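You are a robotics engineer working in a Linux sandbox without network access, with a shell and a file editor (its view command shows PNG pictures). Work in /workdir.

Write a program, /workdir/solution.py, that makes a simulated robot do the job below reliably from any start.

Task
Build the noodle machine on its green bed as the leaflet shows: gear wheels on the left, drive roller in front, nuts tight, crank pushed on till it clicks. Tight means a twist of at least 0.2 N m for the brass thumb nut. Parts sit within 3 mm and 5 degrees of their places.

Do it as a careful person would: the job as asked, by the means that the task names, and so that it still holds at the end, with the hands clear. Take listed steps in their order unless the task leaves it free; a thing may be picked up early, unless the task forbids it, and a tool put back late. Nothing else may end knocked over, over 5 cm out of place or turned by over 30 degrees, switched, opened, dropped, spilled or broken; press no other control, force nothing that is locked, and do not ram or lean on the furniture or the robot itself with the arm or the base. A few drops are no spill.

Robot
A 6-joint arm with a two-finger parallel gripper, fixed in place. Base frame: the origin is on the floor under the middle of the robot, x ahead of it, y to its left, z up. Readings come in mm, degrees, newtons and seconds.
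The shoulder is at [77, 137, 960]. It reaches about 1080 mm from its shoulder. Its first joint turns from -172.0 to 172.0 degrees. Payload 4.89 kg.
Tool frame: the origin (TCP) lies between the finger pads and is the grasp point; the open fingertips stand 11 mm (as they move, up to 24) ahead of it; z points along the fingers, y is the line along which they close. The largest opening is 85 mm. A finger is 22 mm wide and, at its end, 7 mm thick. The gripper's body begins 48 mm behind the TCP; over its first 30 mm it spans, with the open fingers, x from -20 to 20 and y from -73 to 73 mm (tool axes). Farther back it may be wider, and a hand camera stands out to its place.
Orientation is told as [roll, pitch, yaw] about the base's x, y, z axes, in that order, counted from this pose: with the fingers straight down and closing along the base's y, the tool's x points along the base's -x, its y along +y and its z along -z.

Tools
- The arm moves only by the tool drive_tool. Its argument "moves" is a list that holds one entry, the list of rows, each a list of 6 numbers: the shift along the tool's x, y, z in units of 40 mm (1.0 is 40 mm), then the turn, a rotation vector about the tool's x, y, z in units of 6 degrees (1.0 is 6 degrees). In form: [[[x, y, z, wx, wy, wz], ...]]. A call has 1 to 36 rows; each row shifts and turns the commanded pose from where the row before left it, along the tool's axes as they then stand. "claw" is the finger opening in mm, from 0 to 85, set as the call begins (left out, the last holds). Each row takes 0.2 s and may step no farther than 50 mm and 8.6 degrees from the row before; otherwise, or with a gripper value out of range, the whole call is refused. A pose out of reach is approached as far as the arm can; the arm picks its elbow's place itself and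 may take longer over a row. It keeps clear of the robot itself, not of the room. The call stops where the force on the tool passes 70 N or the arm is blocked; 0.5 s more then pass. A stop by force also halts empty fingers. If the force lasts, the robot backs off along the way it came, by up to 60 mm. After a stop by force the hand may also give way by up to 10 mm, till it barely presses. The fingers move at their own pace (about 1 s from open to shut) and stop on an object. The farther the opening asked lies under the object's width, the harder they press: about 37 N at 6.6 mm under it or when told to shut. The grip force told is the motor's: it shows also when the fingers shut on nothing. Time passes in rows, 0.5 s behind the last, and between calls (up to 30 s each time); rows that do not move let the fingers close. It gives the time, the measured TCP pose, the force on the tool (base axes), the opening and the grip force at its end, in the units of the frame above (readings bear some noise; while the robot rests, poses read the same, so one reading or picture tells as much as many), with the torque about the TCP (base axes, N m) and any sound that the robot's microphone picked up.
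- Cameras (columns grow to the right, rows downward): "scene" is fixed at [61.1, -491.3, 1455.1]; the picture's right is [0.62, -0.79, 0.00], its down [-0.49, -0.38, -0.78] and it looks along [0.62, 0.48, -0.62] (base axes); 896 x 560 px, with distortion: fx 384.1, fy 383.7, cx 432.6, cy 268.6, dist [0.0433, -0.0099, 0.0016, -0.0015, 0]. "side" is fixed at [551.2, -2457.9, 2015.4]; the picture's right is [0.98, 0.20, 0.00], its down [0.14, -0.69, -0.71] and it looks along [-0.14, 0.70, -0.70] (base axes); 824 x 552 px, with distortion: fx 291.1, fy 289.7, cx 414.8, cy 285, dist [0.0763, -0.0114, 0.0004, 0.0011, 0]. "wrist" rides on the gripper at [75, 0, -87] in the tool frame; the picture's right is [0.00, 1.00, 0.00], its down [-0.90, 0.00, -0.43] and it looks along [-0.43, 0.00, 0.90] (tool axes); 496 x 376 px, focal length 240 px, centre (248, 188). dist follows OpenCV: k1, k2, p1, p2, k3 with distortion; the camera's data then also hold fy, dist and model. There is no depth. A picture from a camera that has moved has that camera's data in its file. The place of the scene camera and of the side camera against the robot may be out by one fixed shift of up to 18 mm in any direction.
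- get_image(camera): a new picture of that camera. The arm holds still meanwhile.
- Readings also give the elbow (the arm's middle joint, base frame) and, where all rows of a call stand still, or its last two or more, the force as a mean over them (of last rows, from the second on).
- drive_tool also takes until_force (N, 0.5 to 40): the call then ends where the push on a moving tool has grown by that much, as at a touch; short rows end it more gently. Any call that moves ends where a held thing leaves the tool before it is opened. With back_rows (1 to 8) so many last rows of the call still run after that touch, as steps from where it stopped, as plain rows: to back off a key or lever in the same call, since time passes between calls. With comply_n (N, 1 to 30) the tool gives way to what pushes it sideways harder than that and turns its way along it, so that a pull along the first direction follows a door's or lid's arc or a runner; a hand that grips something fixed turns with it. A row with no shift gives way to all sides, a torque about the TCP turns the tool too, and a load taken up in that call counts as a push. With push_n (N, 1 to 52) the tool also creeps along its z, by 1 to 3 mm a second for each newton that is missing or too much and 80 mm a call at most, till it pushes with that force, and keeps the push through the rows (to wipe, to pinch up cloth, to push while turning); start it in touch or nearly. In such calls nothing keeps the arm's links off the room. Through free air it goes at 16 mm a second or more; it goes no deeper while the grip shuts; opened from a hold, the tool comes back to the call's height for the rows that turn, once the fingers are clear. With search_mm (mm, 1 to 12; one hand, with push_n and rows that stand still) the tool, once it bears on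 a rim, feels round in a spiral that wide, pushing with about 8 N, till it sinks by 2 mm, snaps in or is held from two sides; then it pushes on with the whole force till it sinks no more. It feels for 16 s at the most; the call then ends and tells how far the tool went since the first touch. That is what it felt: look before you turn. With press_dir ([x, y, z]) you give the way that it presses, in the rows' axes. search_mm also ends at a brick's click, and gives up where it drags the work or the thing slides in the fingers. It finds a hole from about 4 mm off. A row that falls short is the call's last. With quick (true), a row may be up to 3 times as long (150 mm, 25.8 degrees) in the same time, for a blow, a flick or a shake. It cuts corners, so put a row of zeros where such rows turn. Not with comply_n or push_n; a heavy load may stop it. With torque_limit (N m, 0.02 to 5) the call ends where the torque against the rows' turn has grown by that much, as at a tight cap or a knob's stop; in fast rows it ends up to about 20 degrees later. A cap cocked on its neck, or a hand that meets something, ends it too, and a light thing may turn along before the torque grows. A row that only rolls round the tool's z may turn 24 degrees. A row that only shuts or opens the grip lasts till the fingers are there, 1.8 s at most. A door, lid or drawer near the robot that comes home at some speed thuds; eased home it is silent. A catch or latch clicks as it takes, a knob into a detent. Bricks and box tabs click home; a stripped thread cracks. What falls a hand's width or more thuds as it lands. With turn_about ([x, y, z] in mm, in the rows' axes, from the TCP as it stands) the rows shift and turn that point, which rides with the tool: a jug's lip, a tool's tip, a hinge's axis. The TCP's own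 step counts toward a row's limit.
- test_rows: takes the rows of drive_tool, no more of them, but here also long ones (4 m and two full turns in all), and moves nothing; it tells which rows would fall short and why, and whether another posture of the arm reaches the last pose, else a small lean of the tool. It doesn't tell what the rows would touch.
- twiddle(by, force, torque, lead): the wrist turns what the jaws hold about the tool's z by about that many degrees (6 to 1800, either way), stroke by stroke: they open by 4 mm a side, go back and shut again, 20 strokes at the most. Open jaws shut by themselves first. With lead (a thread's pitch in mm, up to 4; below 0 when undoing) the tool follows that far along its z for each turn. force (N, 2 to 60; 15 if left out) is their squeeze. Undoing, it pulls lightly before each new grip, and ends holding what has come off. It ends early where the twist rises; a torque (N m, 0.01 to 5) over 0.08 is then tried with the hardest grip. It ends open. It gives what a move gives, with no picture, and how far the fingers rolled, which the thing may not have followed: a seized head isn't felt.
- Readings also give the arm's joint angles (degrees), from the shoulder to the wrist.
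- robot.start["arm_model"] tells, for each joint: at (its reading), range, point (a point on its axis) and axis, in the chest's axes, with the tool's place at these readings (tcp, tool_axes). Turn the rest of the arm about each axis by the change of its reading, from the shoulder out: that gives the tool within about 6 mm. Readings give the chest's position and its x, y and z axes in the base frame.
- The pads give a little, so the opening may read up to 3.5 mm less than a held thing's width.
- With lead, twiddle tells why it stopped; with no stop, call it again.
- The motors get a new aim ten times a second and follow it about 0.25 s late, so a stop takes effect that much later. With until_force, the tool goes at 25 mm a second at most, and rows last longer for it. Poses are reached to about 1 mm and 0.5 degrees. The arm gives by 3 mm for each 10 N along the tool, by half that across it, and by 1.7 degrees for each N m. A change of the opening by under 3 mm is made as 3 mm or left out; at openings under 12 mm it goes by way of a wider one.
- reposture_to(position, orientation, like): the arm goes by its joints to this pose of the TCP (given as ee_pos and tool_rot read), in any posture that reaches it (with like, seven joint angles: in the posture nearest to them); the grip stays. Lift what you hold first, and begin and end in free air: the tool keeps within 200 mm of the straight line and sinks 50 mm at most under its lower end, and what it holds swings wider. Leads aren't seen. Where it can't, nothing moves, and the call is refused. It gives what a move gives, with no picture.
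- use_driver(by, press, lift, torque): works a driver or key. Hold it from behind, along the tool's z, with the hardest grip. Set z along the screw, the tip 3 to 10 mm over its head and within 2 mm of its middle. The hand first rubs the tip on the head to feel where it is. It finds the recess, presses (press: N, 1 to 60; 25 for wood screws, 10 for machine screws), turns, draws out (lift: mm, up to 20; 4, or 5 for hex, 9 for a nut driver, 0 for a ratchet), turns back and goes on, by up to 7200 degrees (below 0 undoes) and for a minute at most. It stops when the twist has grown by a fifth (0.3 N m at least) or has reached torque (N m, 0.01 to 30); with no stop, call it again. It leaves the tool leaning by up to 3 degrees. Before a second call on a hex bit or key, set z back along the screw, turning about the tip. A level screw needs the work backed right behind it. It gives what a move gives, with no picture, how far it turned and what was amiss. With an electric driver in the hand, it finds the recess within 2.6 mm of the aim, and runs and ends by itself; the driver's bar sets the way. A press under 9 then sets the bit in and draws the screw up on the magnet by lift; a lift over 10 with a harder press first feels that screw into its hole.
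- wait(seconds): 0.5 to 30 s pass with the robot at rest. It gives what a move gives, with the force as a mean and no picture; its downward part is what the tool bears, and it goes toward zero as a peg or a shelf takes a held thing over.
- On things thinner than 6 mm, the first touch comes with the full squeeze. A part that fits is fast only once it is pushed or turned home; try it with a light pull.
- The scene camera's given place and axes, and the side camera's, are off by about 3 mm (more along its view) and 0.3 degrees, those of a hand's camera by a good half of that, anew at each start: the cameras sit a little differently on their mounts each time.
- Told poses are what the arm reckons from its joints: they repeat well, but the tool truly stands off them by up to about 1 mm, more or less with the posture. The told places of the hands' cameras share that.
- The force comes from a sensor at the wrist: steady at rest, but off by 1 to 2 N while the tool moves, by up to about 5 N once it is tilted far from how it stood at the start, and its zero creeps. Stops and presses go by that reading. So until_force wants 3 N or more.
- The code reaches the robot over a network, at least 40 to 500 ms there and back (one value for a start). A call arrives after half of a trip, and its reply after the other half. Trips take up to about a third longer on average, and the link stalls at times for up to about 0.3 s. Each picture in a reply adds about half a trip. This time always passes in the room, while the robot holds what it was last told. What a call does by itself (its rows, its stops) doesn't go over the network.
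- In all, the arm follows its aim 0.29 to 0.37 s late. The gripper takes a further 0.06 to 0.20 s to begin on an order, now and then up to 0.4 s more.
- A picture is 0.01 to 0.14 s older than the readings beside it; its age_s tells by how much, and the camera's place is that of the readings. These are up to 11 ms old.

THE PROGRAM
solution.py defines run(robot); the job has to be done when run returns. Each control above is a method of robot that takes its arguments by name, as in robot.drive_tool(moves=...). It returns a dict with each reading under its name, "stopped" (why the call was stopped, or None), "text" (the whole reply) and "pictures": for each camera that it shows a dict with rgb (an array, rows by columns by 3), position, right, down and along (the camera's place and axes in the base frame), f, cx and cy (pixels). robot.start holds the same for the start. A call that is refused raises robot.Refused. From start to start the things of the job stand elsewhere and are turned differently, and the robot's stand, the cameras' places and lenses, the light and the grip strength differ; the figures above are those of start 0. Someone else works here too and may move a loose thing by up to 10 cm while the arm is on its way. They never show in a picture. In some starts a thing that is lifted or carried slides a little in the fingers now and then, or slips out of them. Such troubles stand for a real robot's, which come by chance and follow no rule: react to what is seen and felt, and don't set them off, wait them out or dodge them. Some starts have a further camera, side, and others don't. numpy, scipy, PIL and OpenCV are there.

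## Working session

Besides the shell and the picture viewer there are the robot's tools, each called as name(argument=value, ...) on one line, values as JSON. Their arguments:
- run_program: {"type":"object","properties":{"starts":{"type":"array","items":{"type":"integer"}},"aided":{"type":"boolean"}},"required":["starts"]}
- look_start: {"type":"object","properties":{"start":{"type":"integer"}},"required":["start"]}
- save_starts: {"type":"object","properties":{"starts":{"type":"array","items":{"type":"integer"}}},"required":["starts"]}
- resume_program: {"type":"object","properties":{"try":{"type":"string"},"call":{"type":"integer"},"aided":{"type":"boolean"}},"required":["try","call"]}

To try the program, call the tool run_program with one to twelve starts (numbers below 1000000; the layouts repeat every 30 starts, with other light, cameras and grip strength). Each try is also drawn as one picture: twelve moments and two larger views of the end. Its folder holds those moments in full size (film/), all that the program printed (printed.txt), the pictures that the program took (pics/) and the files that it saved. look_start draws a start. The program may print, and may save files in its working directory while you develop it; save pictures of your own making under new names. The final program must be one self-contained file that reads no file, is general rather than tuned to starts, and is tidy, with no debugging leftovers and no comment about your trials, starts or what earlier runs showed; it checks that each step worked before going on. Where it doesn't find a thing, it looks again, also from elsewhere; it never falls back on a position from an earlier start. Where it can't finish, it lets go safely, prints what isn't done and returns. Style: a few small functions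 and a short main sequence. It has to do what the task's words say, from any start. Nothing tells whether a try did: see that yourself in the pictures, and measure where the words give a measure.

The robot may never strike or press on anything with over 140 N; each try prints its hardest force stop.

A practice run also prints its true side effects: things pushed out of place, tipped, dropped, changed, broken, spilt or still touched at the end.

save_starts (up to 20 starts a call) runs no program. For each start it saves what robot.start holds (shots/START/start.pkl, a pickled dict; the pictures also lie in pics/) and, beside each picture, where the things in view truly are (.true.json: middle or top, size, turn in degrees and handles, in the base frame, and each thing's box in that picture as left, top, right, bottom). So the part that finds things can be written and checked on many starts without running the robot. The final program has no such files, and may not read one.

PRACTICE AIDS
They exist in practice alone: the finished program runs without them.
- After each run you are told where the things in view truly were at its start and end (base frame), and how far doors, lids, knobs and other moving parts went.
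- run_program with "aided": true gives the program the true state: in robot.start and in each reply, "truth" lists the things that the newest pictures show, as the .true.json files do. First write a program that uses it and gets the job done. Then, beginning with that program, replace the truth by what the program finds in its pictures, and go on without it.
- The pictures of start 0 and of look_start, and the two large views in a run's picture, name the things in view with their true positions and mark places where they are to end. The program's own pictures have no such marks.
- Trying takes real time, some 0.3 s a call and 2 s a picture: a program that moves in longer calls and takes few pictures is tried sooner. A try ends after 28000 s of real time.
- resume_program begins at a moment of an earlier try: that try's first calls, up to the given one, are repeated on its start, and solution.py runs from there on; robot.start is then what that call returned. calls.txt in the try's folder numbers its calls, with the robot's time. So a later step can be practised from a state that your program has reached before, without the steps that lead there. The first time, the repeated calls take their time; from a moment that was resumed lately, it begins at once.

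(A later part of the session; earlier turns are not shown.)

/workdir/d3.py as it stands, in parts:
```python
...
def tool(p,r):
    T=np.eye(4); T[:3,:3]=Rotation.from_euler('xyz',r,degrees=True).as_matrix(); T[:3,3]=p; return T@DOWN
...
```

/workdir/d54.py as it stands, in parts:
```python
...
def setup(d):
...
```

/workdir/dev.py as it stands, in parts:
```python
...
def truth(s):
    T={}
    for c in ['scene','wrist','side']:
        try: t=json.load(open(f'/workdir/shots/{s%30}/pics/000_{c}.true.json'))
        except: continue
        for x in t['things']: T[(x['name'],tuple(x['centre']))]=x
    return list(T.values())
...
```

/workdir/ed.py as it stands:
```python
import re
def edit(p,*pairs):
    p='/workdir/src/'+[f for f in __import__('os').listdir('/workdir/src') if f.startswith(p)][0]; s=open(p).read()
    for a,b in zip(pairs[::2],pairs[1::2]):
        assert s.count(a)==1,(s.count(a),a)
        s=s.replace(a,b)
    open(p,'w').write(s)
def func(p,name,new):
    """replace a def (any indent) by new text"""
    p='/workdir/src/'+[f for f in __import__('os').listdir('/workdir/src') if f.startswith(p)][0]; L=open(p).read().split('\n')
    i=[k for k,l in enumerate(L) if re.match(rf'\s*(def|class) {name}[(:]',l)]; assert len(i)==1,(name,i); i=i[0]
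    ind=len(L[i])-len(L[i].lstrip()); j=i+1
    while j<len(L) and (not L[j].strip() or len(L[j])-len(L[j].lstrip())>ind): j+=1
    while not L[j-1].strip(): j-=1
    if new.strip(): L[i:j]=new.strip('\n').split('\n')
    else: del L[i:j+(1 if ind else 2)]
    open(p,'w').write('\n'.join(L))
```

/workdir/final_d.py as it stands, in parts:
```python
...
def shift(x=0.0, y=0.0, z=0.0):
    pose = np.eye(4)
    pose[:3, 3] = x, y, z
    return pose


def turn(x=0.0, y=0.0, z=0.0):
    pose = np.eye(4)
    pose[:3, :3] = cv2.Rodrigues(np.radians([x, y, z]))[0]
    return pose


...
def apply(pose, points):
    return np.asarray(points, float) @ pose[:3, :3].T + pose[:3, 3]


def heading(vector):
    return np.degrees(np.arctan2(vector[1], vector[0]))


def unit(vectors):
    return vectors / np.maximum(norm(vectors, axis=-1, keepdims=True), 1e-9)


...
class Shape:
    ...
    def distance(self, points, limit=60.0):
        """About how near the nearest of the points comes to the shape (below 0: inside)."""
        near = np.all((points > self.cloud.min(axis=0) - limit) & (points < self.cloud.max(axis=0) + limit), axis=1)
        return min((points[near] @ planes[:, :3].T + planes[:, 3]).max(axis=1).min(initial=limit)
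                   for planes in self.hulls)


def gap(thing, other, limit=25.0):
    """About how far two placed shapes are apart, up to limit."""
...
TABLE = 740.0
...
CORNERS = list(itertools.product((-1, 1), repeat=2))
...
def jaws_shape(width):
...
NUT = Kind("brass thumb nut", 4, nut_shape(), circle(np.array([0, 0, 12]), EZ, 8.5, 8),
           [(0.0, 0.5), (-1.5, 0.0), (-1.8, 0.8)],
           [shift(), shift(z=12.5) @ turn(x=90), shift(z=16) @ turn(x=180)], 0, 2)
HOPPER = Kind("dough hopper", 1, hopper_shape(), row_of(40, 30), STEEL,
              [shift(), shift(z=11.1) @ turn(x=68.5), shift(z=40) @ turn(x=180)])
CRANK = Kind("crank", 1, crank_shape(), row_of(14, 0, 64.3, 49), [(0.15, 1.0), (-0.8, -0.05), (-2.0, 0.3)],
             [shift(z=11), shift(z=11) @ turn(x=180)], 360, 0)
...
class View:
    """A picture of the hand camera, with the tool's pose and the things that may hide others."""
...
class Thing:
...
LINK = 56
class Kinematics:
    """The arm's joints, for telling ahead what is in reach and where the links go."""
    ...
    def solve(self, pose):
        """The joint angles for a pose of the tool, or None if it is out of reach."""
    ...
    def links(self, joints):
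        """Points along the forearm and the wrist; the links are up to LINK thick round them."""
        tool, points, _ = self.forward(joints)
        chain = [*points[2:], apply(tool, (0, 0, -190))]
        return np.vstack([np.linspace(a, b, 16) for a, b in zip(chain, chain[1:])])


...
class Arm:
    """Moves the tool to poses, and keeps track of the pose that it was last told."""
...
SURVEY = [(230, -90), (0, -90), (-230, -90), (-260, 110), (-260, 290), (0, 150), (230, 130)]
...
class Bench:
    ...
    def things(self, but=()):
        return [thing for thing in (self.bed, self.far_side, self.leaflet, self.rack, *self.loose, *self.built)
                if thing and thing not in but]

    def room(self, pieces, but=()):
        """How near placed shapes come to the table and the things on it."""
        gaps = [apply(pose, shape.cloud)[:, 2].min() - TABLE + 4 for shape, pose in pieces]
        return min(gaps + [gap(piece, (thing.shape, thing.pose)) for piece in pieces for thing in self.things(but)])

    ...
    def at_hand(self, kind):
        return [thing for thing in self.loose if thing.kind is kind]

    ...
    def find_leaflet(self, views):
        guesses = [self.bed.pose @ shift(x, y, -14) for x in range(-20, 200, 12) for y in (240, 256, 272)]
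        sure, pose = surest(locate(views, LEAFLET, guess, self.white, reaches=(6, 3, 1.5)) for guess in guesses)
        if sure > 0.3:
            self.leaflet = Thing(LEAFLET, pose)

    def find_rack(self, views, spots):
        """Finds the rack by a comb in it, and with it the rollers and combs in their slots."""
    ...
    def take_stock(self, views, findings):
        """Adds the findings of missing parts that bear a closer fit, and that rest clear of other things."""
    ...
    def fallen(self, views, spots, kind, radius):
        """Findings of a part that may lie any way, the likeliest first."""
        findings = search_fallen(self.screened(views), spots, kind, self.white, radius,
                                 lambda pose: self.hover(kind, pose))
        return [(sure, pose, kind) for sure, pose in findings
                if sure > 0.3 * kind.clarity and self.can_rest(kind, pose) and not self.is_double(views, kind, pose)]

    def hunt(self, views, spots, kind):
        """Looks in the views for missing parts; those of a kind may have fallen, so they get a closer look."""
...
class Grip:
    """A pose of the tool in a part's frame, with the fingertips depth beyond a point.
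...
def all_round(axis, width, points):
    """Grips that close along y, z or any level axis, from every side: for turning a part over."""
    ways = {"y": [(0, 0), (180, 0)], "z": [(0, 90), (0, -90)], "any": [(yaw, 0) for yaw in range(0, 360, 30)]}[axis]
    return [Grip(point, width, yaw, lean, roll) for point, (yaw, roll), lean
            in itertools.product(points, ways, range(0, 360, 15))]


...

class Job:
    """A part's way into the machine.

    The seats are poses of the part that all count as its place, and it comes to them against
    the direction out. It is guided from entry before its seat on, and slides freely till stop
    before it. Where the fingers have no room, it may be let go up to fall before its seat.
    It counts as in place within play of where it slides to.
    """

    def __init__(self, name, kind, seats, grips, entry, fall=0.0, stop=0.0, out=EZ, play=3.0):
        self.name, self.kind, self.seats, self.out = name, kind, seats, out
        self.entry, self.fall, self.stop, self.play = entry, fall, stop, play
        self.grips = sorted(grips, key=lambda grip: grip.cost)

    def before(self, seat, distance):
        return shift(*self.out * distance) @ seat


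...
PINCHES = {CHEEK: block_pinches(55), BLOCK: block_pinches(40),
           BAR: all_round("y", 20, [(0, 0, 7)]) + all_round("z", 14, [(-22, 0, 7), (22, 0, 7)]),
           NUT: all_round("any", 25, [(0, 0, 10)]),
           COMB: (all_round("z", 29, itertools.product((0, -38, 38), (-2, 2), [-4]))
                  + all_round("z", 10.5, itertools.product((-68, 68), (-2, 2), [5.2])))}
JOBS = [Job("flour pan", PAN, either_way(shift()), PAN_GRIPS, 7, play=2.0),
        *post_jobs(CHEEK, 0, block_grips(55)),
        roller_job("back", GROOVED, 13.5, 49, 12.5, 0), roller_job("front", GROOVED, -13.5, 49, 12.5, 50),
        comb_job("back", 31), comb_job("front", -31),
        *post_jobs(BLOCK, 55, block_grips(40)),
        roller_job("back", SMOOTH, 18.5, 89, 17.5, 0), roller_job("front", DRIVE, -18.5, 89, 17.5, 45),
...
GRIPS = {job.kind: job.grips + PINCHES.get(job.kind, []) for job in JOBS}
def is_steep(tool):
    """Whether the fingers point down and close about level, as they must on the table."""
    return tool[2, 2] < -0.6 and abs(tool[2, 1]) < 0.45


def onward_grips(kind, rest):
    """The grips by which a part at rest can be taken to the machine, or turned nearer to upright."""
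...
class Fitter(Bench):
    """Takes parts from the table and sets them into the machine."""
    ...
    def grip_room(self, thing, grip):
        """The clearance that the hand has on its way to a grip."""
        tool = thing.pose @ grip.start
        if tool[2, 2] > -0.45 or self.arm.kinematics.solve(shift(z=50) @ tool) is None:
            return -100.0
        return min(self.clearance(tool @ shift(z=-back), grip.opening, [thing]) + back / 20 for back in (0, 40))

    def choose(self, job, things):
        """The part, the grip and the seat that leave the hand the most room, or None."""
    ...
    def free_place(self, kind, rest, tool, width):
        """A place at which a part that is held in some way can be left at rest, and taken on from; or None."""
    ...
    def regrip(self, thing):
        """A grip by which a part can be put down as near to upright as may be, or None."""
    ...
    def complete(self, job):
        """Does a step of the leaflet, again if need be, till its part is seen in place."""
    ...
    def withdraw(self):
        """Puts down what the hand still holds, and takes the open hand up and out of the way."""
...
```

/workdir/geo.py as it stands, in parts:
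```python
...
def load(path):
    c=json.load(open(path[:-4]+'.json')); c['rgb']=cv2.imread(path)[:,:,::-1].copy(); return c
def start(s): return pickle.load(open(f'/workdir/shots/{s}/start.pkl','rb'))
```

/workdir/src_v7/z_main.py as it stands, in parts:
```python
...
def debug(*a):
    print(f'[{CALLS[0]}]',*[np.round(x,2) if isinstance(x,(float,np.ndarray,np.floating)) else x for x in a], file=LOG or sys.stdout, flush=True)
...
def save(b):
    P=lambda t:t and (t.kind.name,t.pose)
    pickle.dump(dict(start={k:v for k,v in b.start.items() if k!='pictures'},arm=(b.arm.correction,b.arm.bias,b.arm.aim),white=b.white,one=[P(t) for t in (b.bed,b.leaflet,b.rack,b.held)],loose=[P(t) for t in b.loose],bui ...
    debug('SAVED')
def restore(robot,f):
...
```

View /workdir/v/a.png

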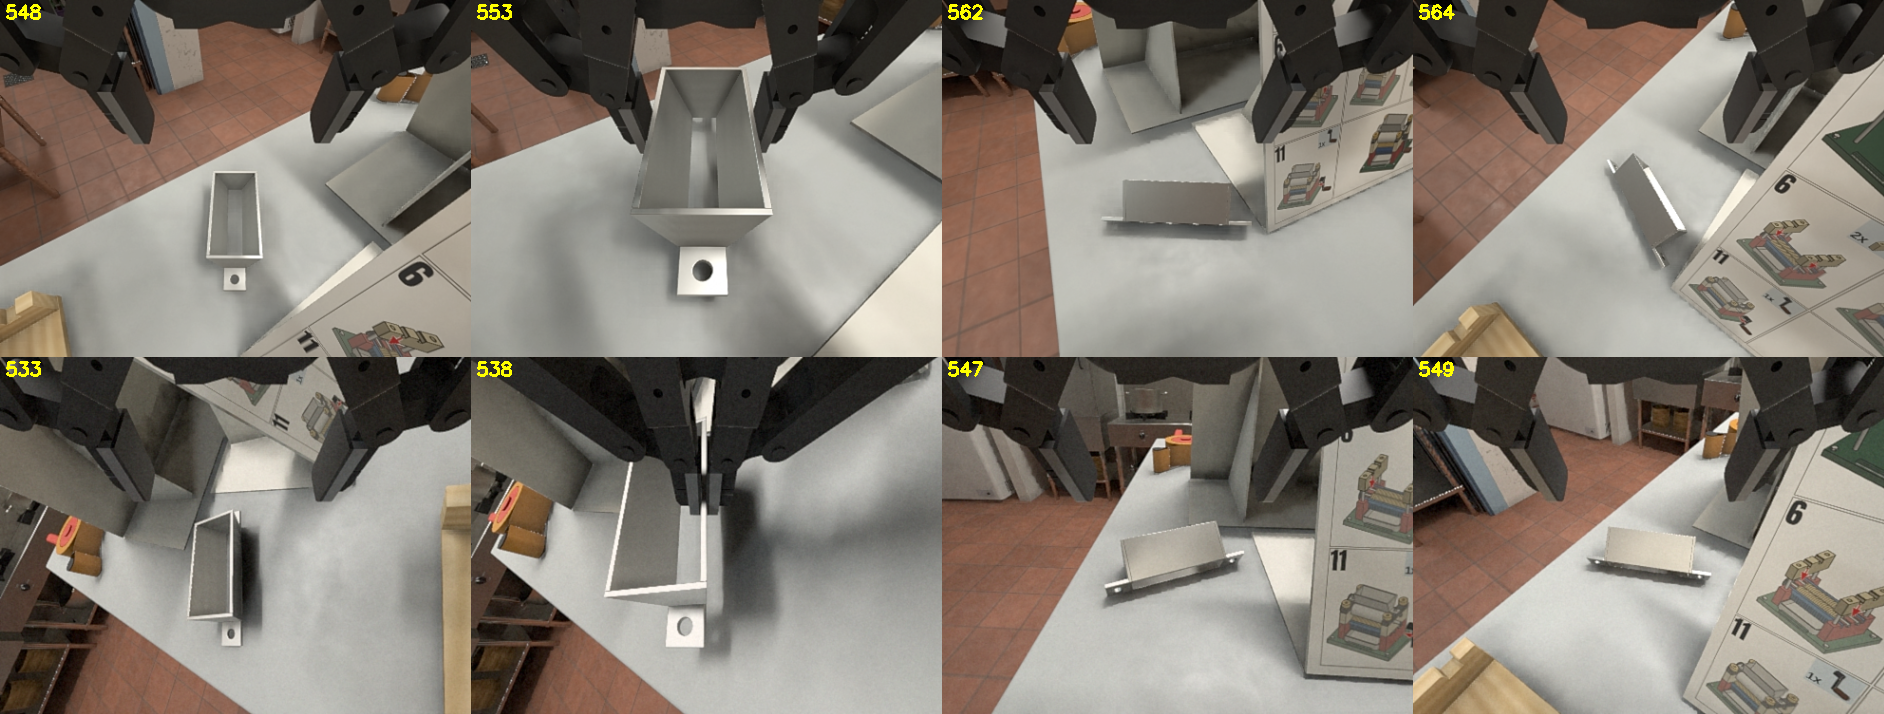

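save_starts(starts=[121])

```text
shots/121: start.pkl, pics/000_scene.true.json, pics/000_wrist.true.json, pics/000_side.true.json
```

```bash
cd /workdir && cat build.sh exp.py exp_drop3.py; python3 - <<'E'
from ed import *
edit('g_', '''class Job:
''','''def by_ears():
    """Grips on the faces of a hopper's ears that keep clear of its body: for moving one that lies on its side."""
    grips = [Grip((x, 0, 2), 4, yaw, lean + half, 90 - yaw, spare=10 + abs(tilt) / 3, depth=2 - abs(lean) / 12, tilt=tilt)
             for x, yaw, half, lean, tilt in itertools.product((-69, 69), (0, 180), (0, 180), range(-45, 46, 15), (0, -15, 15))]
    return [grip for grip in grips if grip.tool[0, 2] * grip.tool[0, 3] < 1]


class Job:
''','''           NUT: all_round("any", 25, [(0, 0, 10)]),
''','''           NUT: all_round("any", 25, [(0, 0, 10)]), HOPPER: by_ears(),
''')
E
cat > d68.py <<'E'
from d54 import *
for s,nums,call,last in ((121,(562,564,566),497,556),(123,(547,549,551),482,541)):
    d=f'runs/041_start{s}'
    b0,views=setup(d)
    class R: start=pickle.load(open(f'shots/{s}/start.pkl','rb'))
    arm=Arm(R); arm.correction=b0.arm.correction
    b=Fitter(arm); b.bed,b.white,b.far_side=b0.bed,b0.white,b0.far_side
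    b.find_leaflet(views); spots=[apply(b.bed.pose,(x,y,0)) for x,y in SURVEY]; b.find_rack(views,spots); b.hunt(views,spots,None)
    sp=[(a.pose[:2,3]+c.pose[:2,3])/2 for a,c in itertools.combinations_with_replacement(b.loose,2)]
    b.built=[Thing(k.kind,b.bed.pose@k.seats[0]) for k in JOBS[:-2]]; b.loose=[t for t in b.loose if t.kind is CRANK]
    close=[View(load(d+f'/pics/{n}_wrist.png'),arm.correction) for n in nums]
    for v in close: v.things=[(jaws_shape(85),v.tool)]
    m={121:(785,549,759),123:(1102,-216,759)}[s]
    b.take_stock(close,b.fallen(close,[np.array(m,float)]*3,HOPPER,40)[:5])
    arm.aim=View(load(d+f'/pics/{last}_wrist.png'),arm.correction).tool
    b.start=R.start; CALLS[0]=call; save(b); pickle.dump(sp,open(f'spots{s}.pkl','wb'))
E
python3 d68.py | grep -v "found [^d]"
```

```text
#!/bin/bash
cd /workdir; cat src/*.py > solution.py; python3 -c "print('\nEXP='+repr(open('exp.py').read()))" >> solution.py; python3 -c "import solution"
b=restore(robot,'/workdir/state188.pkl')
b.inspect(JOBS[6],JOBS[6].seats[0])
for job in JOBS[6:9]:
    debug('=====',job.name); b.complete(job)
print('DONE')
class Dropper(Fitter):
    def recover(b,job):
        if b.calls[0]>b.mark+170: raise RuntimeError('too many calls')
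        b.base.recover(b,job)
    def bring(b,job,seat):
        if job in b.drops:
            b.drops.remove(job); goal=b.aim_at(job,seat,job.entry+13); arm=b.arm
            route=max((b.route(goal,x,arm.width) for x in (0,80,-80)),key=lambda r:min(r[0],10))[1]; corners=[arm.aim,*route]
            way=[p for a,c in zip(corners,corners[1:]) if b.far(a,c) for p in b.wp(a,c,38)]
            k=min(b.rng.integers(5,11),len(way)-2); arm.follow(way[:k]); w=arm.width; arm.grasp=0.0
            arm.drive(way[k:k+2],claw=min(85,w+14)); arm.claw(0)
            b.dbg('DROPPED',job.name,(arm.pose@b.held.pose)[:3,3],arm.width,'on bed' if b.on_bed(arm.pose@b.held.pose) else '')
            raise b.T('a part has slipped out of the fingers')
        b.base.bring(b,job,seat)
b=Dropper(Arm(robot)); b.start=robot.start; b.base=Fitter; b.calls=CALLS; b.T=Trouble; b.dbg=debug; b.wp=waypoints; b.far=lambda a,c:norm(between(a,c))>0.05
b.find_bed(); b.survey(); save(b)
b.rng=np.random.default_rng(int(abs(b.arm.correction[0,3])*1e6))
b.drops=[JOBS[i] for i in [b.rng.choice([3,4,9,10]),b.rng.choice([13,14,15,16]),b.rng.choice([5,6,11,12,17,18])]]; debug('NOTE drops',[j.name for j in JOBS if j in b.drops])
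try:
    for job in JOBS:
        debug('=====',job.name); b.mark=CALLS[0]; b.complete(job); save(b)
    debug('ALL DONE'); print('ALL DONE')
except Trouble as t: debug('GAVE UP',t); print('GAVE UP',job.name,t)
b.withdraw()
[0] cal [-1.73 -0.74 -1.14 -0.02 -0.05  0.14] 0.89 [466.2  319.67 753.95] 0.12 [152.23 150.35 140.11] [0. 0. 0.]
[0] leaflet 0.9 [ 60.04 257.11 -14.12]
[0] rack [0.18 0.18 0.19 0.22 0.26 0.28 0.28 0.3  0.35 0.37 0.67 0.67]
[0] found dough hopper 0.78 [792.52 581.08 740.26] 56.08 [-0. -0.  1.]
[0] found dough hopper 0.74 [769.52 556.1  750.86] 64.7 [0.   0.92 0.38]
[497] SAVED
[497] cal [-1.15 -0.29  0.25 -0.07 -0.13 -0.07] 0.84 [ 660.78 -137.13  753.53] -45.02 [156.55 155.6  147.79] [0. 0. 0.]
[497] leaflet 0.89 [ 60.   256.84 -14.56]
[497] rack [0.23 0.24 0.25 0.28 0.29 0.31 0.35 0.38 0.38 0.38 0.65 0.65]
[497] found dough hopper 0.78 [1100.14 -218.23  739.34] 65.22 [-0.  0.  1.]
[497] found dough hopper 0.72 [1083.53 -209.07  750.72] 68.22 [-0.    0.93  0.37]
[482] SAVED
```

```bash
cd /workdir && cat > d69.py <<'E'
from dev import *
for s,c in ((121,497),(123,482)):
    class R: start={}
    b=restore(R,f'state{c}.pkl'); b.spots=pickle.load(open(f'spots{s}.pkl','rb'))
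    h=b.at_hand(HOPPER)[0]; job=JOBS[-2]
    print(s,(inv(b.bed.pose)@h.pose)[:3,3],norm(h.pose[:2,3]-b.arm.kinematics.points[0,:2]),len(PINCHES[HOPPER]))
    for g in GRIPS[HOPPER]:
        r=b.grip_room(h,g)
        if r>-8: print('  ',g.width,round(r,1),g.tool[:3,3],g.tool[:3,2],(h.pose@g.start)[:3,2],is_steep(h.pose@g.tool))
    t=time.time(); g=b.regrip(h); print(g and (g.tool[:3,3],g.tool[:3,2],(h.pose@g.start)[:3,2]),time.time()-t)
    if g:
        b.loose.remove(h)
        for rest in HOPPER.ways:
            p=b.free_place(HOPPER,rest,g.tool,12)
            if p is not None:
                print('place',(inv(b.bed.pose)@p)[:3],len(onward_grips(HOPPER,rest))); h2=Thing(HOPPER,p); b.loose.append(h2)
                print('choose',b.choose(job,[h2]) is not None); g=b.regrip(h2); print(g and (g.width,g.tool[:3,3],g.tool[:3,2])); break
E
python3 d69.py
```

```text
121 [-235.82  303.8    -3.12] 901.5428624398587 96
   4 2.7 [-75.02  22.45   2.  ] [ 0.26 -0.97  0.  ] [ 0.45  0.08 -0.89] True
   4 4.3 [-69.  22.   2.] [ 0. -1.  0.] [ 0.35 -0.16 -0.92] True
   4 4.0 [-69.  22.   2.] [ 0. -1.  0.] [ 0.55 -0.26 -0.79] True
   4 4.3 [-69.  22.   2.] [-0. -1.  0.] [ 0.35 -0.16 -0.92] True
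   4 4.0 [-69.  22.   2.] [-0. -1.  0.] [ 0.55 -0.26 -0.79] True
   4 2.7 [-75.02  22.45   2.  ] [ 0.26 -0.97  0.  ] [ 0.45  0.08 -0.89] True
   4 4.4 [69. 22.  2.] [ 0. -1.  0.] [ 0.55 -0.26 -0.79] True
   4 4.4 [69. 22.  2.] [-0. -1.  0.] [ 0.55 -0.26 -0.79] True
(array([-69.,  22.,   2.]), array([ 0., -1.,  0.]), array([ 0.35, -0.16, -0.92])) 2.798579454421997
place [[  -0.5     0.32   -0.8   349.18]
 [  -0.87   -0.18    0.47 -104.43]
 [   0.      0.93    0.37   -2.84]] 12
[497] choose 2.0 2.0 3 [ 0.   29.35 48.35] [-0.   -0.37 -0.93]
choose True
(3, array([ 0.  , 29.35, 48.35]), array([-0.  , -0.37, -0.93]))
123 [-248.16  349.73   -2.8 ] 1044.7805458498606 96
None 2.1817474365234375
```

```bash
cd /workdir && python3 - <<'E'
from ed import *
func('g_','by_ears','''
def by_ear(end, side):
    """Grips on the faces of a hopper's ear from one side, clear of its body: for moving one that has fallen over."""
    return [Grip((69 * end, 6 * side, 2), 4, 90 - 90 * hand, -lean * end * hand, -90 * side * hand,
                 spare=10 + tilt / 10, depth=8 - lean / 12 - tilt / 20, tilt=-tilt * side * hand)
            for hand, lean, tilt in itertools.product((1, -1), range(0, 61, 12), range(0, 41, 10))]
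''')
edit('g_',''' HOPPER: by_ears(),
''','''
           HOPPER: [grip for corner in CORNERS for grip in by_ear(*corner)],
''')
E
python3 d69.py
```

```text
121 [-235.82  303.8    -3.12] 901.5428624398587 240
   4 4.3 [-69.  22.   2.] [ 0. -1. -0.] [ 0.35 -0.16 -0.92] True
   4 5.2 [-69.   22.5   2. ] [ 0. -1. -0.] [ 0.49 -0.23 -0.84] True
   4 4.1 [-72.53  22.62   2.  ] [ 0.21 -0.98 -0.  ] [ 0.43  0.03 -0.9 ] True
   4 4.3 [-69.  22.   2.] [-0. -1. -0.] [ 0.35 -0.16 -0.92] True
   4 5.2 [-69.   22.5   2. ] [-0. -1. -0.] [ 0.49 -0.23 -0.84] True
   4 4.1 [-72.53  22.62   2.  ] [ 0.21 -0.98 -0.  ] [ 0.43  0.03 -0.9 ] True
   4 7.3 [69.  22.5  2. ] [ 0. -1. -0.] [ 0.49 -0.23 -0.84] True
   4 6.2 [69. 23.  2.] [ 0. -1. -0.] [ 0.61 -0.29 -0.74] True
   4 -5.6 [69.  23.5  2. ] [ 0. -1. -0.] [ 0.72 -0.34 -0.61] True
   4 7.3 [69.  22.5  2. ] [-0. -1. -0.] [ 0.49 -0.23 -0.84] True
   4 6.2 [69. 23.  2.] [-0. -1. -0.] [ 0.61 -0.29 -0.74] True
   4 -5.6 [69.  23.5  2. ] [-0. -1. -0.] [ 0.72 -0.34 -0.61] True
(array([-69.,  22.,   2.]), array([ 0., -1., -0.]), array([ 0.35, -0.16, -0.92])) 2.966789722442627
place [[  -0.5     0.32   -0.8   349.18]
 [  -0.87   -0.18    0.47 -104.43]
 [   0.      0.93    0.37   -2.84]] 12
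[497] choose 2.0 2.0 3 [ 0.   29.35 48.35] [-0.   -0.37 -0.93]
choose True
(3, array([ 0.  , 29.35, 48.35]), array([-0.  , -0.37, -0.93]))
123 [-248.16  349.73   -2.8 ] 1044.7805458498606 240
None 3.3173370361328125
```

```bash
cd /workdir && cat > d70.py <<'E'
from dev import *
class R: start={}
b=restore(R,f'state482.pkl'); h=b.at_hand(HOPPER)[0]; K=b.arm.kinematics
print(K.points,K.limits)
def why(tool,w):
    j=K.solve(tool)
    if j is None: return 'reach'
    L=K.links(j); gs=[(round(L[:,2].min()-TABLE-60-LINK),'link table')]+[(round(t.shape.distance(apply(inv(t.pose),L),90)-LINK),'link '+t.kind.name) for t in b.things(b.loose)]
    gs+=[(round(gap(p,(t.shape,t.pose))),'hand '+t.kind.name) for p in hand(tool,w) for t in b.things([h])]+[(round(apply(p,s.cloud)[:,2].min()-TABLE+4),'hand table') for s,p in hand(tool,w)]
    return sorted(gs)[:2]
for end in (-1,1):
  for (hd,lean,tilt),g in zip(itertools.product((1, -1), range(0, 61, 12), range(0, 41, 10)),by_ear(end,1)):
    t=h.pose@g.start
    if hd==1 and lean<30: print(end,lean,tilt,t[:3,2],K.solve(shift(z=50)@t) is not None,why(t,g.opening))
E
python3 d70.py
```

```text
[[  59.9    0.1  959.9]
 [  16.7  131.2  959.9]
 [  -9.9  -15.5 1378.9]
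 [ 362.4  107.2 1381.9]
 [ 322.6  227.8 1381.9]
 [ 417.7  259.2 1282. ]] [[-165.  165.]
 [ -90.  107.]
 [  14.  159.]
 [ -61.  268.]
 [  25.  155.]
 [-170.  170.]]
-1 0 0 [ 0.34 -0.14 -0.93] False reach
-1 0 10 [ 0.49 -0.19 -0.85] True [(-55, 'hand leaflet'), (-20, 'link leaflet')]
-1 0 20 [ 0.62 -0.25 -0.75] True [(-48, 'hand leaflet'), (-22, 'hand leaflet')]
-1 0 30 [ 0.73 -0.29 -0.62] True [(-42, 'hand leaflet'), (-30, 'link brass thumb nut')]
-1 0 40 [ 0.82 -0.33 -0.48] True [(-63, 'link table'), (-47, 'link top bar')]
-1 12 0 [ 0.41  0.06 -0.91] False reach
-1 12 10 [ 0.55  0.   -0.83] True [(-67, 'hand leaflet'), (-34, 'link leaflet')]
-1 12 20 [ 0.68 -0.05 -0.73] True [(-69, 'hand leaflet'), (-32, 'hand leaflet')]
-1 12 30 [ 0.79 -0.09 -0.61] True [(-68, 'hand leaflet'), (-32, 'hand leaflet')]
-1 12 40 [ 0.88 -0.13 -0.47] True [(-66, 'hand leaflet'), (-64, 'link table')]
-1 24 0 [ 0.46  0.25 -0.85] False reach
-1 24 10 [ 0.59  0.2  -0.78] True [(-69, 'hand leaflet'), (-52, 'link leaflet')]
-1 24 20 [ 0.71  0.15 -0.68] True [(-68, 'hand leaflet'), (-43, 'hand leaflet')]
-1 24 30 [ 0.81  0.11 -0.57] True [(-68, 'hand leaflet'), (-43, 'hand leaflet')]
-1 24 40 [ 0.9   0.08 -0.44] True [(-71, 'link table'), (-67, 'hand leaflet')]
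1 0 0 [ 0.34 -0.14 -0.93] False reach
1 0 10 [ 0.49 -0.19 -0.85] False reach
1 0 20 [ 0.62 -0.25 -0.75] True reach
1 0 30 [ 0.73 -0.29 -0.62] True [(-39, 'link top bar'), (-36, 'link brass thumb nut')]
1 0 40 [ 0.82 -0.33 -0.48] True [(-63, 'link table'), (-56, 'link short smooth roller')]
1 12 0 [ 0.26 -0.33 -0.91] False reach
1 12 10 [ 0.4  -0.38 -0.83] False reach
1 12 20 [ 0.52 -0.43 -0.73] False reach
1 12 30 [ 0.63 -0.48 -0.61] False reach
1 12 40 [ 0.72 -0.51 -0.47] True reach
1 24 0 [ 0.16 -0.5  -0.85] False reach
1 24 10 [ 0.29 -0.55 -0.78] False reach
1 24 20 [ 0.41 -0.6  -0.68] False reach
1 24 30 [ 0.51 -0.64 -0.57] False reach
1 24 40 [ 0.59 -0.68 -0.44] False reach
```

```bash
cd /workdir && sed -i 's/if hd==1 and lean<30/if hd==-1 and lean<10/' d70.py && cat >> d70.py <<'E'
for x in (-40,0,40):
  for hd in (1,-1):
    for tilt in (0,10,20,30):
      out=[]
      for lean in (-15,0,15):
        g=Grip((x,14,20),40,90-90*hd,lean*hd,-90*hd,depth=12,tilt=-tilt*hd); t=h.pose@g.start; w=why(t,50); out.append(w if w=='reach' else w[0])
      print('central',x,hd,tilt,out)
E
python3 d70.py | tail -44
```

```text
 [  16.7  131.2  959.9]
 [  -9.9  -15.5 1378.9]
 [ 362.4  107.2 1381.9]
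 [ 322.6  227.8 1381.9]
 [ 417.7  259.2 1282. ]] [[-165.  165.]
 [ -90.  107.]
 [  14.  159.]
 [ -61.  268.]
 [  25.  155.]
 [-170.  170.]]
-1 0 0 [ 0.34 -0.14 -0.93] False reach
-1 0 10 [ 0.49 -0.19 -0.85] True [(-39, 'hand leaflet'), (-20, 'link leaflet')]
-1 0 20 [ 0.62 -0.25 -0.75] True [(-37, 'hand leaflet'), (-22, 'hand leaflet')]
-1 0 30 [ 0.73 -0.29 -0.62] True [(-30, 'hand leaflet'), (-30, 'link brass thumb nut')]
-1 0 40 [ 0.82 -0.33 -0.48] True [(-63, 'link table'), (-47, 'link top bar')]
1 0 0 [ 0.34 -0.14 -0.93] False reach
1 0 10 [ 0.49 -0.19 -0.85] False reach
1 0 20 [ 0.62 -0.25 -0.75] True reach
1 0 30 [ 0.73 -0.29 -0.62] True [(-39, 'link top bar'), (-36, 'link brass thumb nut')]
1 0 40 [ 0.82 -0.33 -0.48] True [(-63, 'link table'), (-56, 'link short smooth roller')]
central -40 1 0 ['reach', 'reach', 'reach']
central -40 1 10 ['reach', 'reach', 'reach']
central -40 1 20 ['reach', (-49, 'hand leaflet'), (-67, 'hand leaflet')]
central -40 1 30 [(-26, 'link brass thumb nut'), (-43, 'hand leaflet'), (-67, 'hand leaflet')]
central -40 -1 0 ['reach', 'reach', 'reach']
central -40 -1 10 ['reach', 'reach', 'reach']
central -40 -1 20 ['reach', (-20, 'hand leaflet'), (-38, 'hand leaflet')]
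central -40 -1 30 [(-26, 'link brass thumb nut'), (-30, 'link brass thumb nut'), (-40, 'hand leaflet')]
central 0 1 0 ['reach', 'reach', 'reach']
central 0 1 10 ['reach', 'reach', 'reach']
central 0 1 20 ['reach', 'reach', (-41, 'hand leaflet')]
central 0 1 30 ['reach', (-30, 'link brass thumb nut'), (-43, 'hand leaflet')]
central 0 -1 0 ['reach', 'reach', 'reach']
central 0 -1 10 ['reach', 'reach', 'reach']
central 0 -1 20 ['reach', 'reach', (-15, 'link leaflet')]
central 0 -1 30 ['reach', (-30, 'link brass thumb nut'), (-30, 'link brass thumb nut')]
central 40 1 0 ['reach', 'reach', 'reach']
central 40 1 10 ['reach', 'reach', 'reach']
central 40 1 20 ['reach', 'reach', 'reach']
central 40 1 30 ['reach', (-22, 'link bearing block'), (-37, 'link brass thumb nut')]
central 40 -1 0 ['reach', 'reach', 'reach']
central 40 -1 10 ['reach', 'reach', 'reach']
central 40 -1 20 ['reach', 'reach', 'reach']
central 40 -1 30 ['reach', (-22, 'link bearing block'), (-37, 'link brass thumb nut')]
```

```bash
cd /workdir && sed -i '/^for end in/,$d' d70.py && cat >> d70.py <<'E'
for x in (-73,-69,66):
  for hd in (-1,):
    for tilt in (10,15,20,25,30):
      out=[]
      for lean in (-30,-24,-18,-12,-6,0,6,12,18,24):
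        g=Grip((x,6,2),4,90-90*hd,lean*hd,-90*hd,depth=6,tilt=-tilt*hd); t=h.pose@g.start; w=why(t,15); out.append(w if w=='reach' else f'{w[0][0]} {w[0][1][:8]}')
      print(x,hd,tilt,out)
E
python3 d70.py | tail -15
```

```text
-73 -1 10 ['reach', 'reach', 'reach', 'reach', '-33 hand lea', '-41 hand lea', '-50 hand lea', '-57 hand lea', '-65 hand lea', '-66 hand lea']
-73 -1 15 ['reach', 'reach', 'reach', '-25 hand lea', '-33 hand lea', '-41 hand lea', '-49 hand lea', '-57 hand lea', '-64 hand lea', '-65 hand lea']
-73 -1 20 ['reach', 'reach', '-15 hand lea', '-22 hand lea', '-29 hand lea', '-38 hand lea', '-47 hand lea', '-57 hand lea', '-65 hand lea', '-66 hand lea']
-73 -1 25 ['reach', '-19 link top', '-23 link bra', '-22 link bra', '-26 hand lea', '-34 hand lea', '-43 hand lea', '-53 hand lea', '-64 hand lea', '-68 hand lea']
-73 -1 30 ['reach', '-30 link sho', '-32 link bra', '-35 link bra', '-32 link bra', '-31 hand lea', '-41 hand lea', '-51 hand lea', '-61 hand lea', '-69 hand lea']
-69 -1 10 ['reach', 'reach', 'reach', 'reach', '-31 hand lea', '-39 hand lea', '-47 hand lea', '-55 hand lea', '-62 hand lea', '-66 hand lea']
-69 -1 15 ['reach', 'reach', 'reach', '-22 hand lea', '-31 hand lea', '-39 hand lea', '-46 hand lea', '-54 hand lea', '-62 hand lea', '-67 hand lea']
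-69 -1 20 ['reach', 'reach', '-14 hand lea', '-20 hand lea', '-28 hand lea', '-36 hand lea', '-46 hand lea', '-54 hand lea', '-62 hand lea', '-67 hand lea']
-69 -1 25 ['reach', '-20 link bra', '-23 link bra', '-22 link bra', '-24 hand lea', '-33 hand lea', '-42 hand lea', '-52 hand lea', '-62 hand lea', '-67 hand lea']
-69 -1 30 ['reach', '-31 link sho', '-29 link bra', '-34 link bra', '-33 link bra', '-30 hand lea', '-39 hand lea', '-49 hand lea', '-60 hand lea', '-67 hand lea']
66 -1 10 ['reach', 'reach', 'reach', 'reach', 'reach', 'reach', 'reach', 'reach', 'reach', 'reach']
66 -1 15 ['reach', 'reach', 'reach', 'reach', 'reach', 'reach', 'reach', '-4 link bra', '-11 link bra', 'reach']
66 -1 20 ['reach', 'reach', 'reach', 'reach', 'reach', '-25 link bra', '-8 link top', '-9 link bra', '-19 link bra', '-21 link bra']
66 -1 25 ['reach', 'reach', 'reach', 'reach', '-45 link bra', '-31 link bra', '-17 link top', '-18 link bra', '-24 link bra', '-30 link bra']
66 -1 30 ['reach', 'reach', 'reach', 'reach', '-53 link bra', '-37 link top', '-22 link bea', '-29 link bra', '-37 link bra', '-44 link bra']
```

```bash
cd /workdir && python3 - <<'E'
from dev import *
print({t['name'] for t in truth(3)}); print([t for t in truth(3) if 'hopper' in t['name']])
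print(json.load(open('shots/3/pics/000_scene.true.json')).keys())
import geo
for s in range(30):
    st=geo.start(s); K=Kinematics(st); h=[t for t in truth(s) if 'hopper' in t['name']]
    print(s,h and round(norm(np.array(h[0]['centre'][:2])-K.points[0,:2])),end=' | ')
E
ls runs; for d in runs/*; do ls $d/pics 2>/dev/null | wc -l; done | xargs
```

```text
{'grooved roller', 'flour pan', 'brass thumb nut', 'dough hopper', 'bearing block', 'long drive roller', 'noodle comb', 'top bar', 'short smooth roller', 'side cheek'}
[{'name': 'dough hopper', 'centre': [1101.0, -219.0, 760.0], 'size': [154.0, 56.0, 40.0], 'yaw': 65.0, 'tilt': 0, 'foot_top_z': [740.0, 780.0], 'box': [305, 370, 324, 401]}]
dict_keys(['time_s', 'things'])
0 1020 | 1 935 | 2 1006 | 3 1064 | 4 782 | 5 1009 | 6 969 | 7 884 | 8 855 | 9 1009 | 10 857 | 11 910 | 12 990 | 13 907 | 14 883 | 15 966 | 16 910 | 17 940 | 18 879 | 19 862 | 20 933 | 21 894 | 22 946 | 23 875 | 24 943 | 25 961 | 26 922 | 27 920 | 28 1045 | 29 867 | 002_start1
004_start0
005_start0
006_start0
007_start0
008_start0
008_start1
008_start2
008_start3
009_start0
010_start0
011_start0
012_start0
012_start1
013_start0
014_start0
015_start0
016_start0
017_start0
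018_start0
019_start0
020_start0
021_start0
022_start0
023_start1
023_start2
023_start3
023_start4
023_start5
023_start6
024_start10
024_start11
024_start12
024_start13
024_start14
024_start15
024_start16
024_start17
024_start18
024_start7
024_start8
024_start9
025_start19
025_start20
025_start21
025_start22
025_start23
025_start24
025_start25
025_start31
025_start33
025_start34
026_start1
026_start2
026_start3
026_start5
027_start10
027_start11
027_start12
027_start7
027_start8
027_start9
028_start60
028_start61
028_start62
028_start64
028_start69
028_start70
028_start86
028_start87
028_start88
028_start89
029_start73
029_start74
029_start75
029_start76
029_start77
029_start78
029_start79
029_start80
030_start90
030_start91
030_start92
030_start93
030_start94
030_start95
030_start96
030_start97
031_start100
031_start90
031_start91
031_start97
031_start98
031_start99
032_start101
032_start102
032_start103
032_start104
032_start99
033_start105
033_start106
033_start107
033_start108
033_start109
033_start110
033_start111
033_start112
033_start113
033_start114
034_start108
034_start109
035_start115
035_start116
035_start117
035_start118
035_start119
036_start117
037_start117
038_start120
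038_start121
038_start122
038_start123
038_start124
040_start123
041_start121
041_start123
1 0 0 0 0 0 0 0 0 0 0 0 0 0 0 0 0 0 0 0 0 0 0 0 0 0 0 0 0 0 0 0 0 0 0 0 0 0 0 0 0 0 0 0 0 0 0 0 0 0 0 0 0 0 0 0 0 0 0 0 0 0 0 0 0 0 0 0 0 0 0 0 0 0 0 0 0 0 0 0 0 0 0 0 0 0 0 0 0 0 0 0 0 0 0 0 0 0 0 0 0 0 1 0 0 0 0 0 0 0 0 218 236 464 290 216 4 48 240 382 272 306 288 4 410 406
```

```bash
cd /workdir && python3 - <<'E'
from ed import *
func('g_','by_ear','''
def by_ear(end, side):
    """Grips on the faces of a hopper's ear from one side, clear of its body: for moving one that has fallen over."""
    return [Grip((70 * end, 6 * side, 2), 4, 90 - 90 * hand, -lean * end * hand, -90 * side * hand,
                 spare=10 + tilt / 10, depth=8 - abs(lean) / 12 - tilt / 20, tilt=-tilt * side * hand)
            for hand, lean, tilt in itertools.product((1, -1), range(-12, 61, 12), range(0, 31, 5))]
''')
E
cat > d71.py <<'E'
from d54 import *
import io,contextlib as cl,geo
for d in sys.argv[1:]:
    s=int(d.split('start')[1])
    with cl.redirect_stdout(io.StringIO()):
        b0,views=setup(d)
        class R: start=geo.start(s%30)
        arm=Arm(R); arm.correction=b0.arm.correction
        b=Fitter(arm); b.bed,b.white,b.far_side=b0.bed,b0.white,b0.far_side
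        b.find_leaflet(views); spots=[apply(b.bed.pose,(x,y,0)) for x,y in SURVEY]; b.find_rack(views,spots); b.hunt(views,spots,None)
        b.start=R.start; CALLS[0]=1000+s%30; save(b)
E
cat > d72.py <<'E'
from dev import *
import io,contextlib as cl
def late(s):
    class R: start={}
    b=restore(R,f'state{1000+s}.pkl')
    b.spots=[(a.pose[:2,3]+c.pose[:2,3])/2 for a,c in itertools.combinations_with_replacement(b.loose,2)]
    b.built=[Thing(k.kind,b.bed.pose@k.seats[0]) for k in JOBS[:-2]]; b.loose=[t for t in b.loose if t.kind in (CRANK,HOPPER)]
    return b
if __name__=='__main__':
  for s in map(int,sys.argv[1:]):
    b=late(s); h=b.at_hand(HOPPER)[0]; p0=h.pose; out=''
    for off in (0,40):
      c=p0[:3,3]+off*unit((b.bed.pose[:3,3]-p0[:3,3])*(1,1,0))
      for yaw in (0,180,30,210,-30,150,90,270):
        h.pose=shift(c[0],c[1],TABLE)@turn(z=heading(p0[:3,0])+yaw)@HOPPER.rests[1]
        if not b.room([(h.shape,shift(z=8)@h.pose)],[h])>0: out+='x'; continue
        with cl.redirect_stdout(io.StringIO()):
            b.least_room=1; r='C' if b.choose(JOBS[-2],[h]) else b.regrip(h)
            if r is None: b.least_room=-4; r=b.regrip(h); r=r and 'w'
        out+= '-' if r is None else r if isinstance(r,str) else {4:'E',3:'W'}.get(r.width,'?')
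      out+=' '
    print(s,round(norm(p0[:2,3]-b.arm.kinematics.points[0,:2])),(inv(b.bed.pose)@p0)[:2,3].round(),out,flush=True)
E
(python3 d71.py runs/038_* && python3 d72.py 0 1 2 3 4) > o1.txt 2>&1 & (python3 d71.py runs/035_* && python3 d72.py 25 26 27 28 29) > o2.txt 2>&1; wait; cat o1.txt o2.txt
```

```text
0 1018 [-259.  310.] ECECECCE ECECECCE 
1 935 [-261.  327.] ECECECEC ECECECEC 
2 1007 [-256.  308.] ECECECEE ECECECCC 
3 1063 [-253.  368.] -CECEC-- ECEC-C-E 
4 782 [-243.  226.] CCCCCCEC CCCCCCCC 
25 960 [-264.  235.] ECCCECCE ECCCECCE 
26 922 [-225.  338.] ECECECxx xCxCxCxx 
27 921 [-244.  217.] CCCCECCE CCCCECCE 
28 1046 [-265.  289.] EECEECCw CwCEECCE 
29 868 [-229.  215.] CCCCECCE CCCCxCCE 
```

```bash
cd /workdir && cat > exp.py <<'E'
s,c=(121,497) if robot.start['ee_pos'][1]>200 else (123,482)
b=restore(robot,f'/workdir/state{c}.pkl'); b.spots=pickle.load(open(f'/workdir/spots{s}.pkl','rb'))
try:
    for job in JOBS[-2:-1]:
        debug('=====',job.name); b.complete(job)
    print('DONE')
except Trouble as t: print('GAVE UP',t)
b.withdraw()
E
./build.sh
```

```text
(no output)
```

resume_program(try="041_start121", call=497)

```text
start 121: the program ran to its end; ended at 2172 s after 105 calls; force stops 0; side effects: none; picture: runs/043_start121/film.png
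truly, at the start (base frame, mm): flour pan middle [634.0, 356.0, 751.0], turned 11.0 degrees; side cheek middle [299.0, 366.0, 768.0], turned -85.0 degrees; bearing block middle [318.0, 86.0, 760.0], turned 78.0 degrees; top bar middle [359.0, 337.0, 752.0], turned 97.0 degrees; side cheek middle [639.0, 222.0, 768.0], turned -4.0 degrees; bearing block middle [616.0, 110.0, 760.0], turned -38.0 degrees; top bar middle [449.0, 133.0, 752.0], turned -110.0 degrees; noodle comb middle [352.0, 548.0, 773.0], turned -91.0 degrees; noodle comb middle [384.0, 547.0, 773.0], turned -91.0 degrees; grooved roller middle [424.0, 551.0, 780.0], turned -1.0 degrees; grooved roller middle [469.0, 549.0, 780.0], turned -1.0 degrees; long drive roller middle [518.0, 540.0, 780.0], turned -1.0 degrees; short smooth roller middle [572.0, 547.0, 780.0], turned -1.0 degrees; dough hopper middle [792.0, 581.0, 760.0], turned 56.0 degrees; brass thumb nut middle [370.0, -14.0, 748.0], turned -104.0 degrees; brass thumb nut middle [508.0, 47.0, 748.0], turned -95.0 degrees
truly, at the end (base frame, mm): flour pan middle [465.0, 321.0, 765.0], turned -90.0 degrees; side cheek middle [465.0, 386.0, 781.0], turned -180.0 degrees; bearing block middle [466.0, 387.0, 829.0], turned 0.0 degrees; top bar middle [466.0, 386.0, 861.0], turned 180.0 degrees; side cheek middle [465.0, 254.0, 781.0], turned 0.0 degrees; bearing block middle [465.0, 254.0, 829.0], turned 0.0 degrees; top bar middle [465.0, 253.0, 861.0], turned -180.0 degrees; noodle comb middle [495.0, 321.0, 793.0], turned -90.0 degrees; noodle comb middle [434.0, 321.0, 793.0], turned -90.0 degrees; grooved roller middle [478.0, 324.0, 803.0], turned 0.0 degrees; grooved roller middle [451.0, 324.0, 803.0], turned 0.0 degrees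; long drive roller middle [447.0, 316.0, 843.0], turned 0.0 degrees; short smooth roller middle [484.0, 325.0, 843.0], turned 0.0 degrees; dough hopper middle [466.0, 320.0, 883.0], turned 90.0 degrees; brass thumb nut middle [511.0, 386.0, 871.0], turned -136.0 degrees; brass thumb nut middle [419.0, 254.0, 871.0], turned -120.0 degrees
Setback with the dough hopper: the dough hopper does not show clearly in the fingers.
Setback with the dough hopper: the dough hopper does not show clearly in the fingers.
Setback with the dough hopper: the dough hopper does not show clearly in the fingers.
Setback with the dough hopper: the dough hopper does not show clearly in the fingers.
DONE
real 342
```

resume_program(try="041_start123", call=482)

```text
start 123: the program ran to its end; ended at 2951 s after 133 calls; force stops 0; side effects: none; picture: runs/044_start123/film.png
truly, at the start (base frame, mm): flour pan middle [729.0, -310.0, 751.0], turned -41.0 degrees; side cheek middle [581.0, -262.0, 768.0], turned 108.0 degrees; bearing block middle [636.0, -10.0, 760.0], turned 55.0 degrees; top bar middle [446.0, -250.0, 752.0], turned -37.0 degrees; side cheek middle [472.0, -138.0, 768.0], turned -130.0 degrees; bearing block middle [808.0, -219.0, 760.0], turned 126.0 degrees; top bar middle [541.0, -364.0, 752.0], turned -18.0 degrees; noodle comb middle [793.0, 62.0, 773.0], turned -131.0 degrees; noodle comb middle [818.0, 42.0, 773.0], turned -131.0 degrees; grooved roller middle [850.0, 19.0, 780.0], turned -41.0 degrees; grooved roller middle [884.0, -10.0, 780.0], turned -41.0 degrees; long drive roller middle [917.0, -49.0, 780.0], turned -41.0 degrees; short smooth roller middle [962.0, -77.0, 780.0], turned -41.0 degrees; dough hopper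 middle [1101.0, -219.0, 760.0], turned 65.0 degrees; brass thumb nut middle [411.0, -289.0, 748.0], turned -125.0 degrees; brass thumb nut middle [346.0, -232.0, 748.0], turned -98.0 degrees
truly, at the end (base frame, mm): flour pan middle [662.0, -137.0, 765.0], turned 45.0 degrees; side cheek middle [614.0, -184.0, 781.0], turned 135.0 degrees; bearing block middle [614.0, -185.0, 829.0], turned -45.0 degrees; top bar middle [707.0, -92.0, 861.0], turned -45.0 degrees; side cheek middle [707.0, -91.0, 781.0], turned 135.0 degrees; bearing block middle [708.0, -91.0, 829.0], turned 135.0 degrees; top bar middle [614.0, -185.0, 861.0], turned -45.0 degrees; noodle comb middle [682.0, -160.0, 793.0], turned -135.0 degrees; noodle comb middle [639.0, -115.0, 793.0], turned -135.0 degrees; grooved roller middle [673.0, -143.0, 803.0], turned -45.0 degrees; grooved roller middle [654.0, -124.0, 803.0], turned -45.0 degrees; long drive roller middle [645.0, -127.0, 843.0], turned -45.0 degrees; short smooth roller middle [676.0, -148.0, 843.0], turned -45.0 degrees; dough hopper middle [1102.0, -216.0, 759.0], turned 68.0 degrees; brass thumb nut middle [675.0, -59.0, 871.0], turned 170.0 degrees; brass thumb nut middle [740.0, -124.0, 871.0], turned -162.0 degrees
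Setback with the dough hopper: there is no free grip on the dough hopper.
Setback with the dough hopper: there is no free grip on the dough hopper.
Setback with the dough hopper: there is no free grip on the dough hopper.
Setback with the dough hopper: there is no free grip on the dough hopper.
Setback with the dough hopper: there is no free grip on the dough hopper.
Setback with the dough hopper: there is no free grip on the dough hopper.
Setback with the dough hopper: there is no free grip on the dough hopper.
Setback with the dough hopper: there is no free grip on the dough hopper.
Setback with the dough hopper: there is no free grip on the dough hopper.
Setback with the dough hopper: there is no free grip on the dough hopper.
Setback with the dough hopper: there is no free grip on the dough hopper.
Setback with the dough hopper: there is no free grip on the dough hopper.
GAVE UP there is no free grip on the dough hopper
real 2186
```

```bash
cd /workdir; grep -v "  see\|machine" runs/043_start121/log.txt | cut -c1-170; ls runs/043_start121/*.jpg | xargs -n1 basename | xargs
```

```text
[497] ===== dough hopper
[497] turn over dough hopper [769.52 556.1  750.86] [0.   0.92 0.38] 4
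[502] gripped 4.1 [0.56 0.69 0.54] [-0.21  0.06  0.36 -0.06 -0.05 -0.04]
[504] hold 0.14 [-0.13  0.02  0.46  0.14  0.74 -0.1 ] 4.1 [ 0.5   0.36 -1.44]
[507] TROUBLE dough hopper the dough hopper does not show clearly in the fingers [719.84 502.2  808.46] 11.8
[513] turn over dough hopper [769.25 556.47 750.76] [0.   0.92 0.38] 4
[518] gripped 4.1 [-0.04  0.82  0.16] [-0.02  0.8   0.01  0.14 -0.18  0.16]
[520] hold 0.14 [ 0.45  0.03  0.01 -0.01  0.24  0.  ] 4.1 [ 0.33  0.25 -1.71]
[523] TROUBLE dough hopper the dough hopper does not show clearly in the fingers [719.88 501.91 808.35] 11.8
[529] turn over dough hopper [769.13 556.14 750.64] [0.   0.92 0.38] 4
[534] gripped 4.1 [ 0.07  0.78 -0.53] [-0.66 -0.09  0.2   0.04 -0.3  -0.13]
[536] hold 0.14 [-0.13  0.03 -0.02 -0.14  0.63  0.03] 4.1 [ 0.28  0.36 -2.02]
[539] TROUBLE dough hopper the dough hopper does not show clearly in the fingers [720.02 501.68 808.18] 11.8
[545] turn over dough hopper [768.43 556.4  750.5 ] [0.   0.92 0.38] 4
[550] gripped 4.1 [-0.05  0.43  0.81] [-0.6   0.47 -0.22 -0.06 -0.46  0.  ]
[552] hold 0.13 [-0.53  0.03  0.25  0.07  1.03 -0.02] 4.1 [ 0.05  0.26 -1.37]
[555] TROUBLE dough hopper the dough hopper does not show clearly in the fingers [720.17 500.34 808.52] 11.8
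[561] turn over dough hopper [767.98 556.46 750.42] [0.   0.92 0.38] 4
[566] gripped 4.1 [-0.23 -1.14  0.52] [-0.01  0.25 -0.65 -0.14 -0.07 -0.05]
[568] hold 0.57 [-1.11 -0.53  3.7  -2.32 11.22  0.21] 4.1 [-0.69 -0.53 -1.57]
[570] hold 0.61 [-0.09  0.01 -0.21 -0.05 -1.06 -0.03] 4.1 [ 1.39  0.58 -1.29]
[576] put down [371.72   4.84 751.1 ] [0.   0.93 0.37]
[582] choose 2.0 2.0 3 [ 0.   29.35 48.35] [ 0.   -0.37 -0.93]
[584] choose 2.0 2.0 3 [ 0.   29.35 48.35] [ 0.   -0.37 -0.93]
[587] gripped 3.0 [-1.47 -4.52  2.76] [ 0.53 -0.02 -1.11 -0.1   0.25  0.04]
[589] hold 0.79 [ 0.38 -0.51 -1.88 -0.34 -0.81 -0.17] 3.0 [-1.39 -5.47 -1.07]
[591] hold 0.82 [-0.03  0.21  0.28  0.23 -0.33 -0.02] 3.0 [-0.38 -0.16 -1.09]
[594] fall 0.0 [-0.48 -0.09  0.23  0.08  0.26 -0.19]
[595] lowered 2.91 [ 0.  -0.7 -0.1] True
[599] inspect dough hopper 0.7 0.82 [ 0.15 -3.27  0.36  0.53 -0.21 -0.27]
[601] inspect dough hopper 0.71 0.34 [ 0.03 -0.87  1.03 -0.34  0.22 -0.57]
s499_001.jpg s513_002.jpg s513_003.jpg s513_004.jpg s515_005.jpg s529_006.jpg s529_007.jpg s529_008.jpg s531_009.jpg s545_010.jpg s545_011.jpg s545_012.jpg s547_013.jpg s561_014.jpg s561_015.jpg s561_016.jpg s563_017.jpg s568_018.jpg s570_019.jpg s582_020.jpg s582_021.jpg s582_022.jpg s584_023.jpg s589_024.jpg s591_025.jpg s591_026.jpg s599_027.jpg s599_028.jpg s601_029.jpg s601_030.jpg
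```

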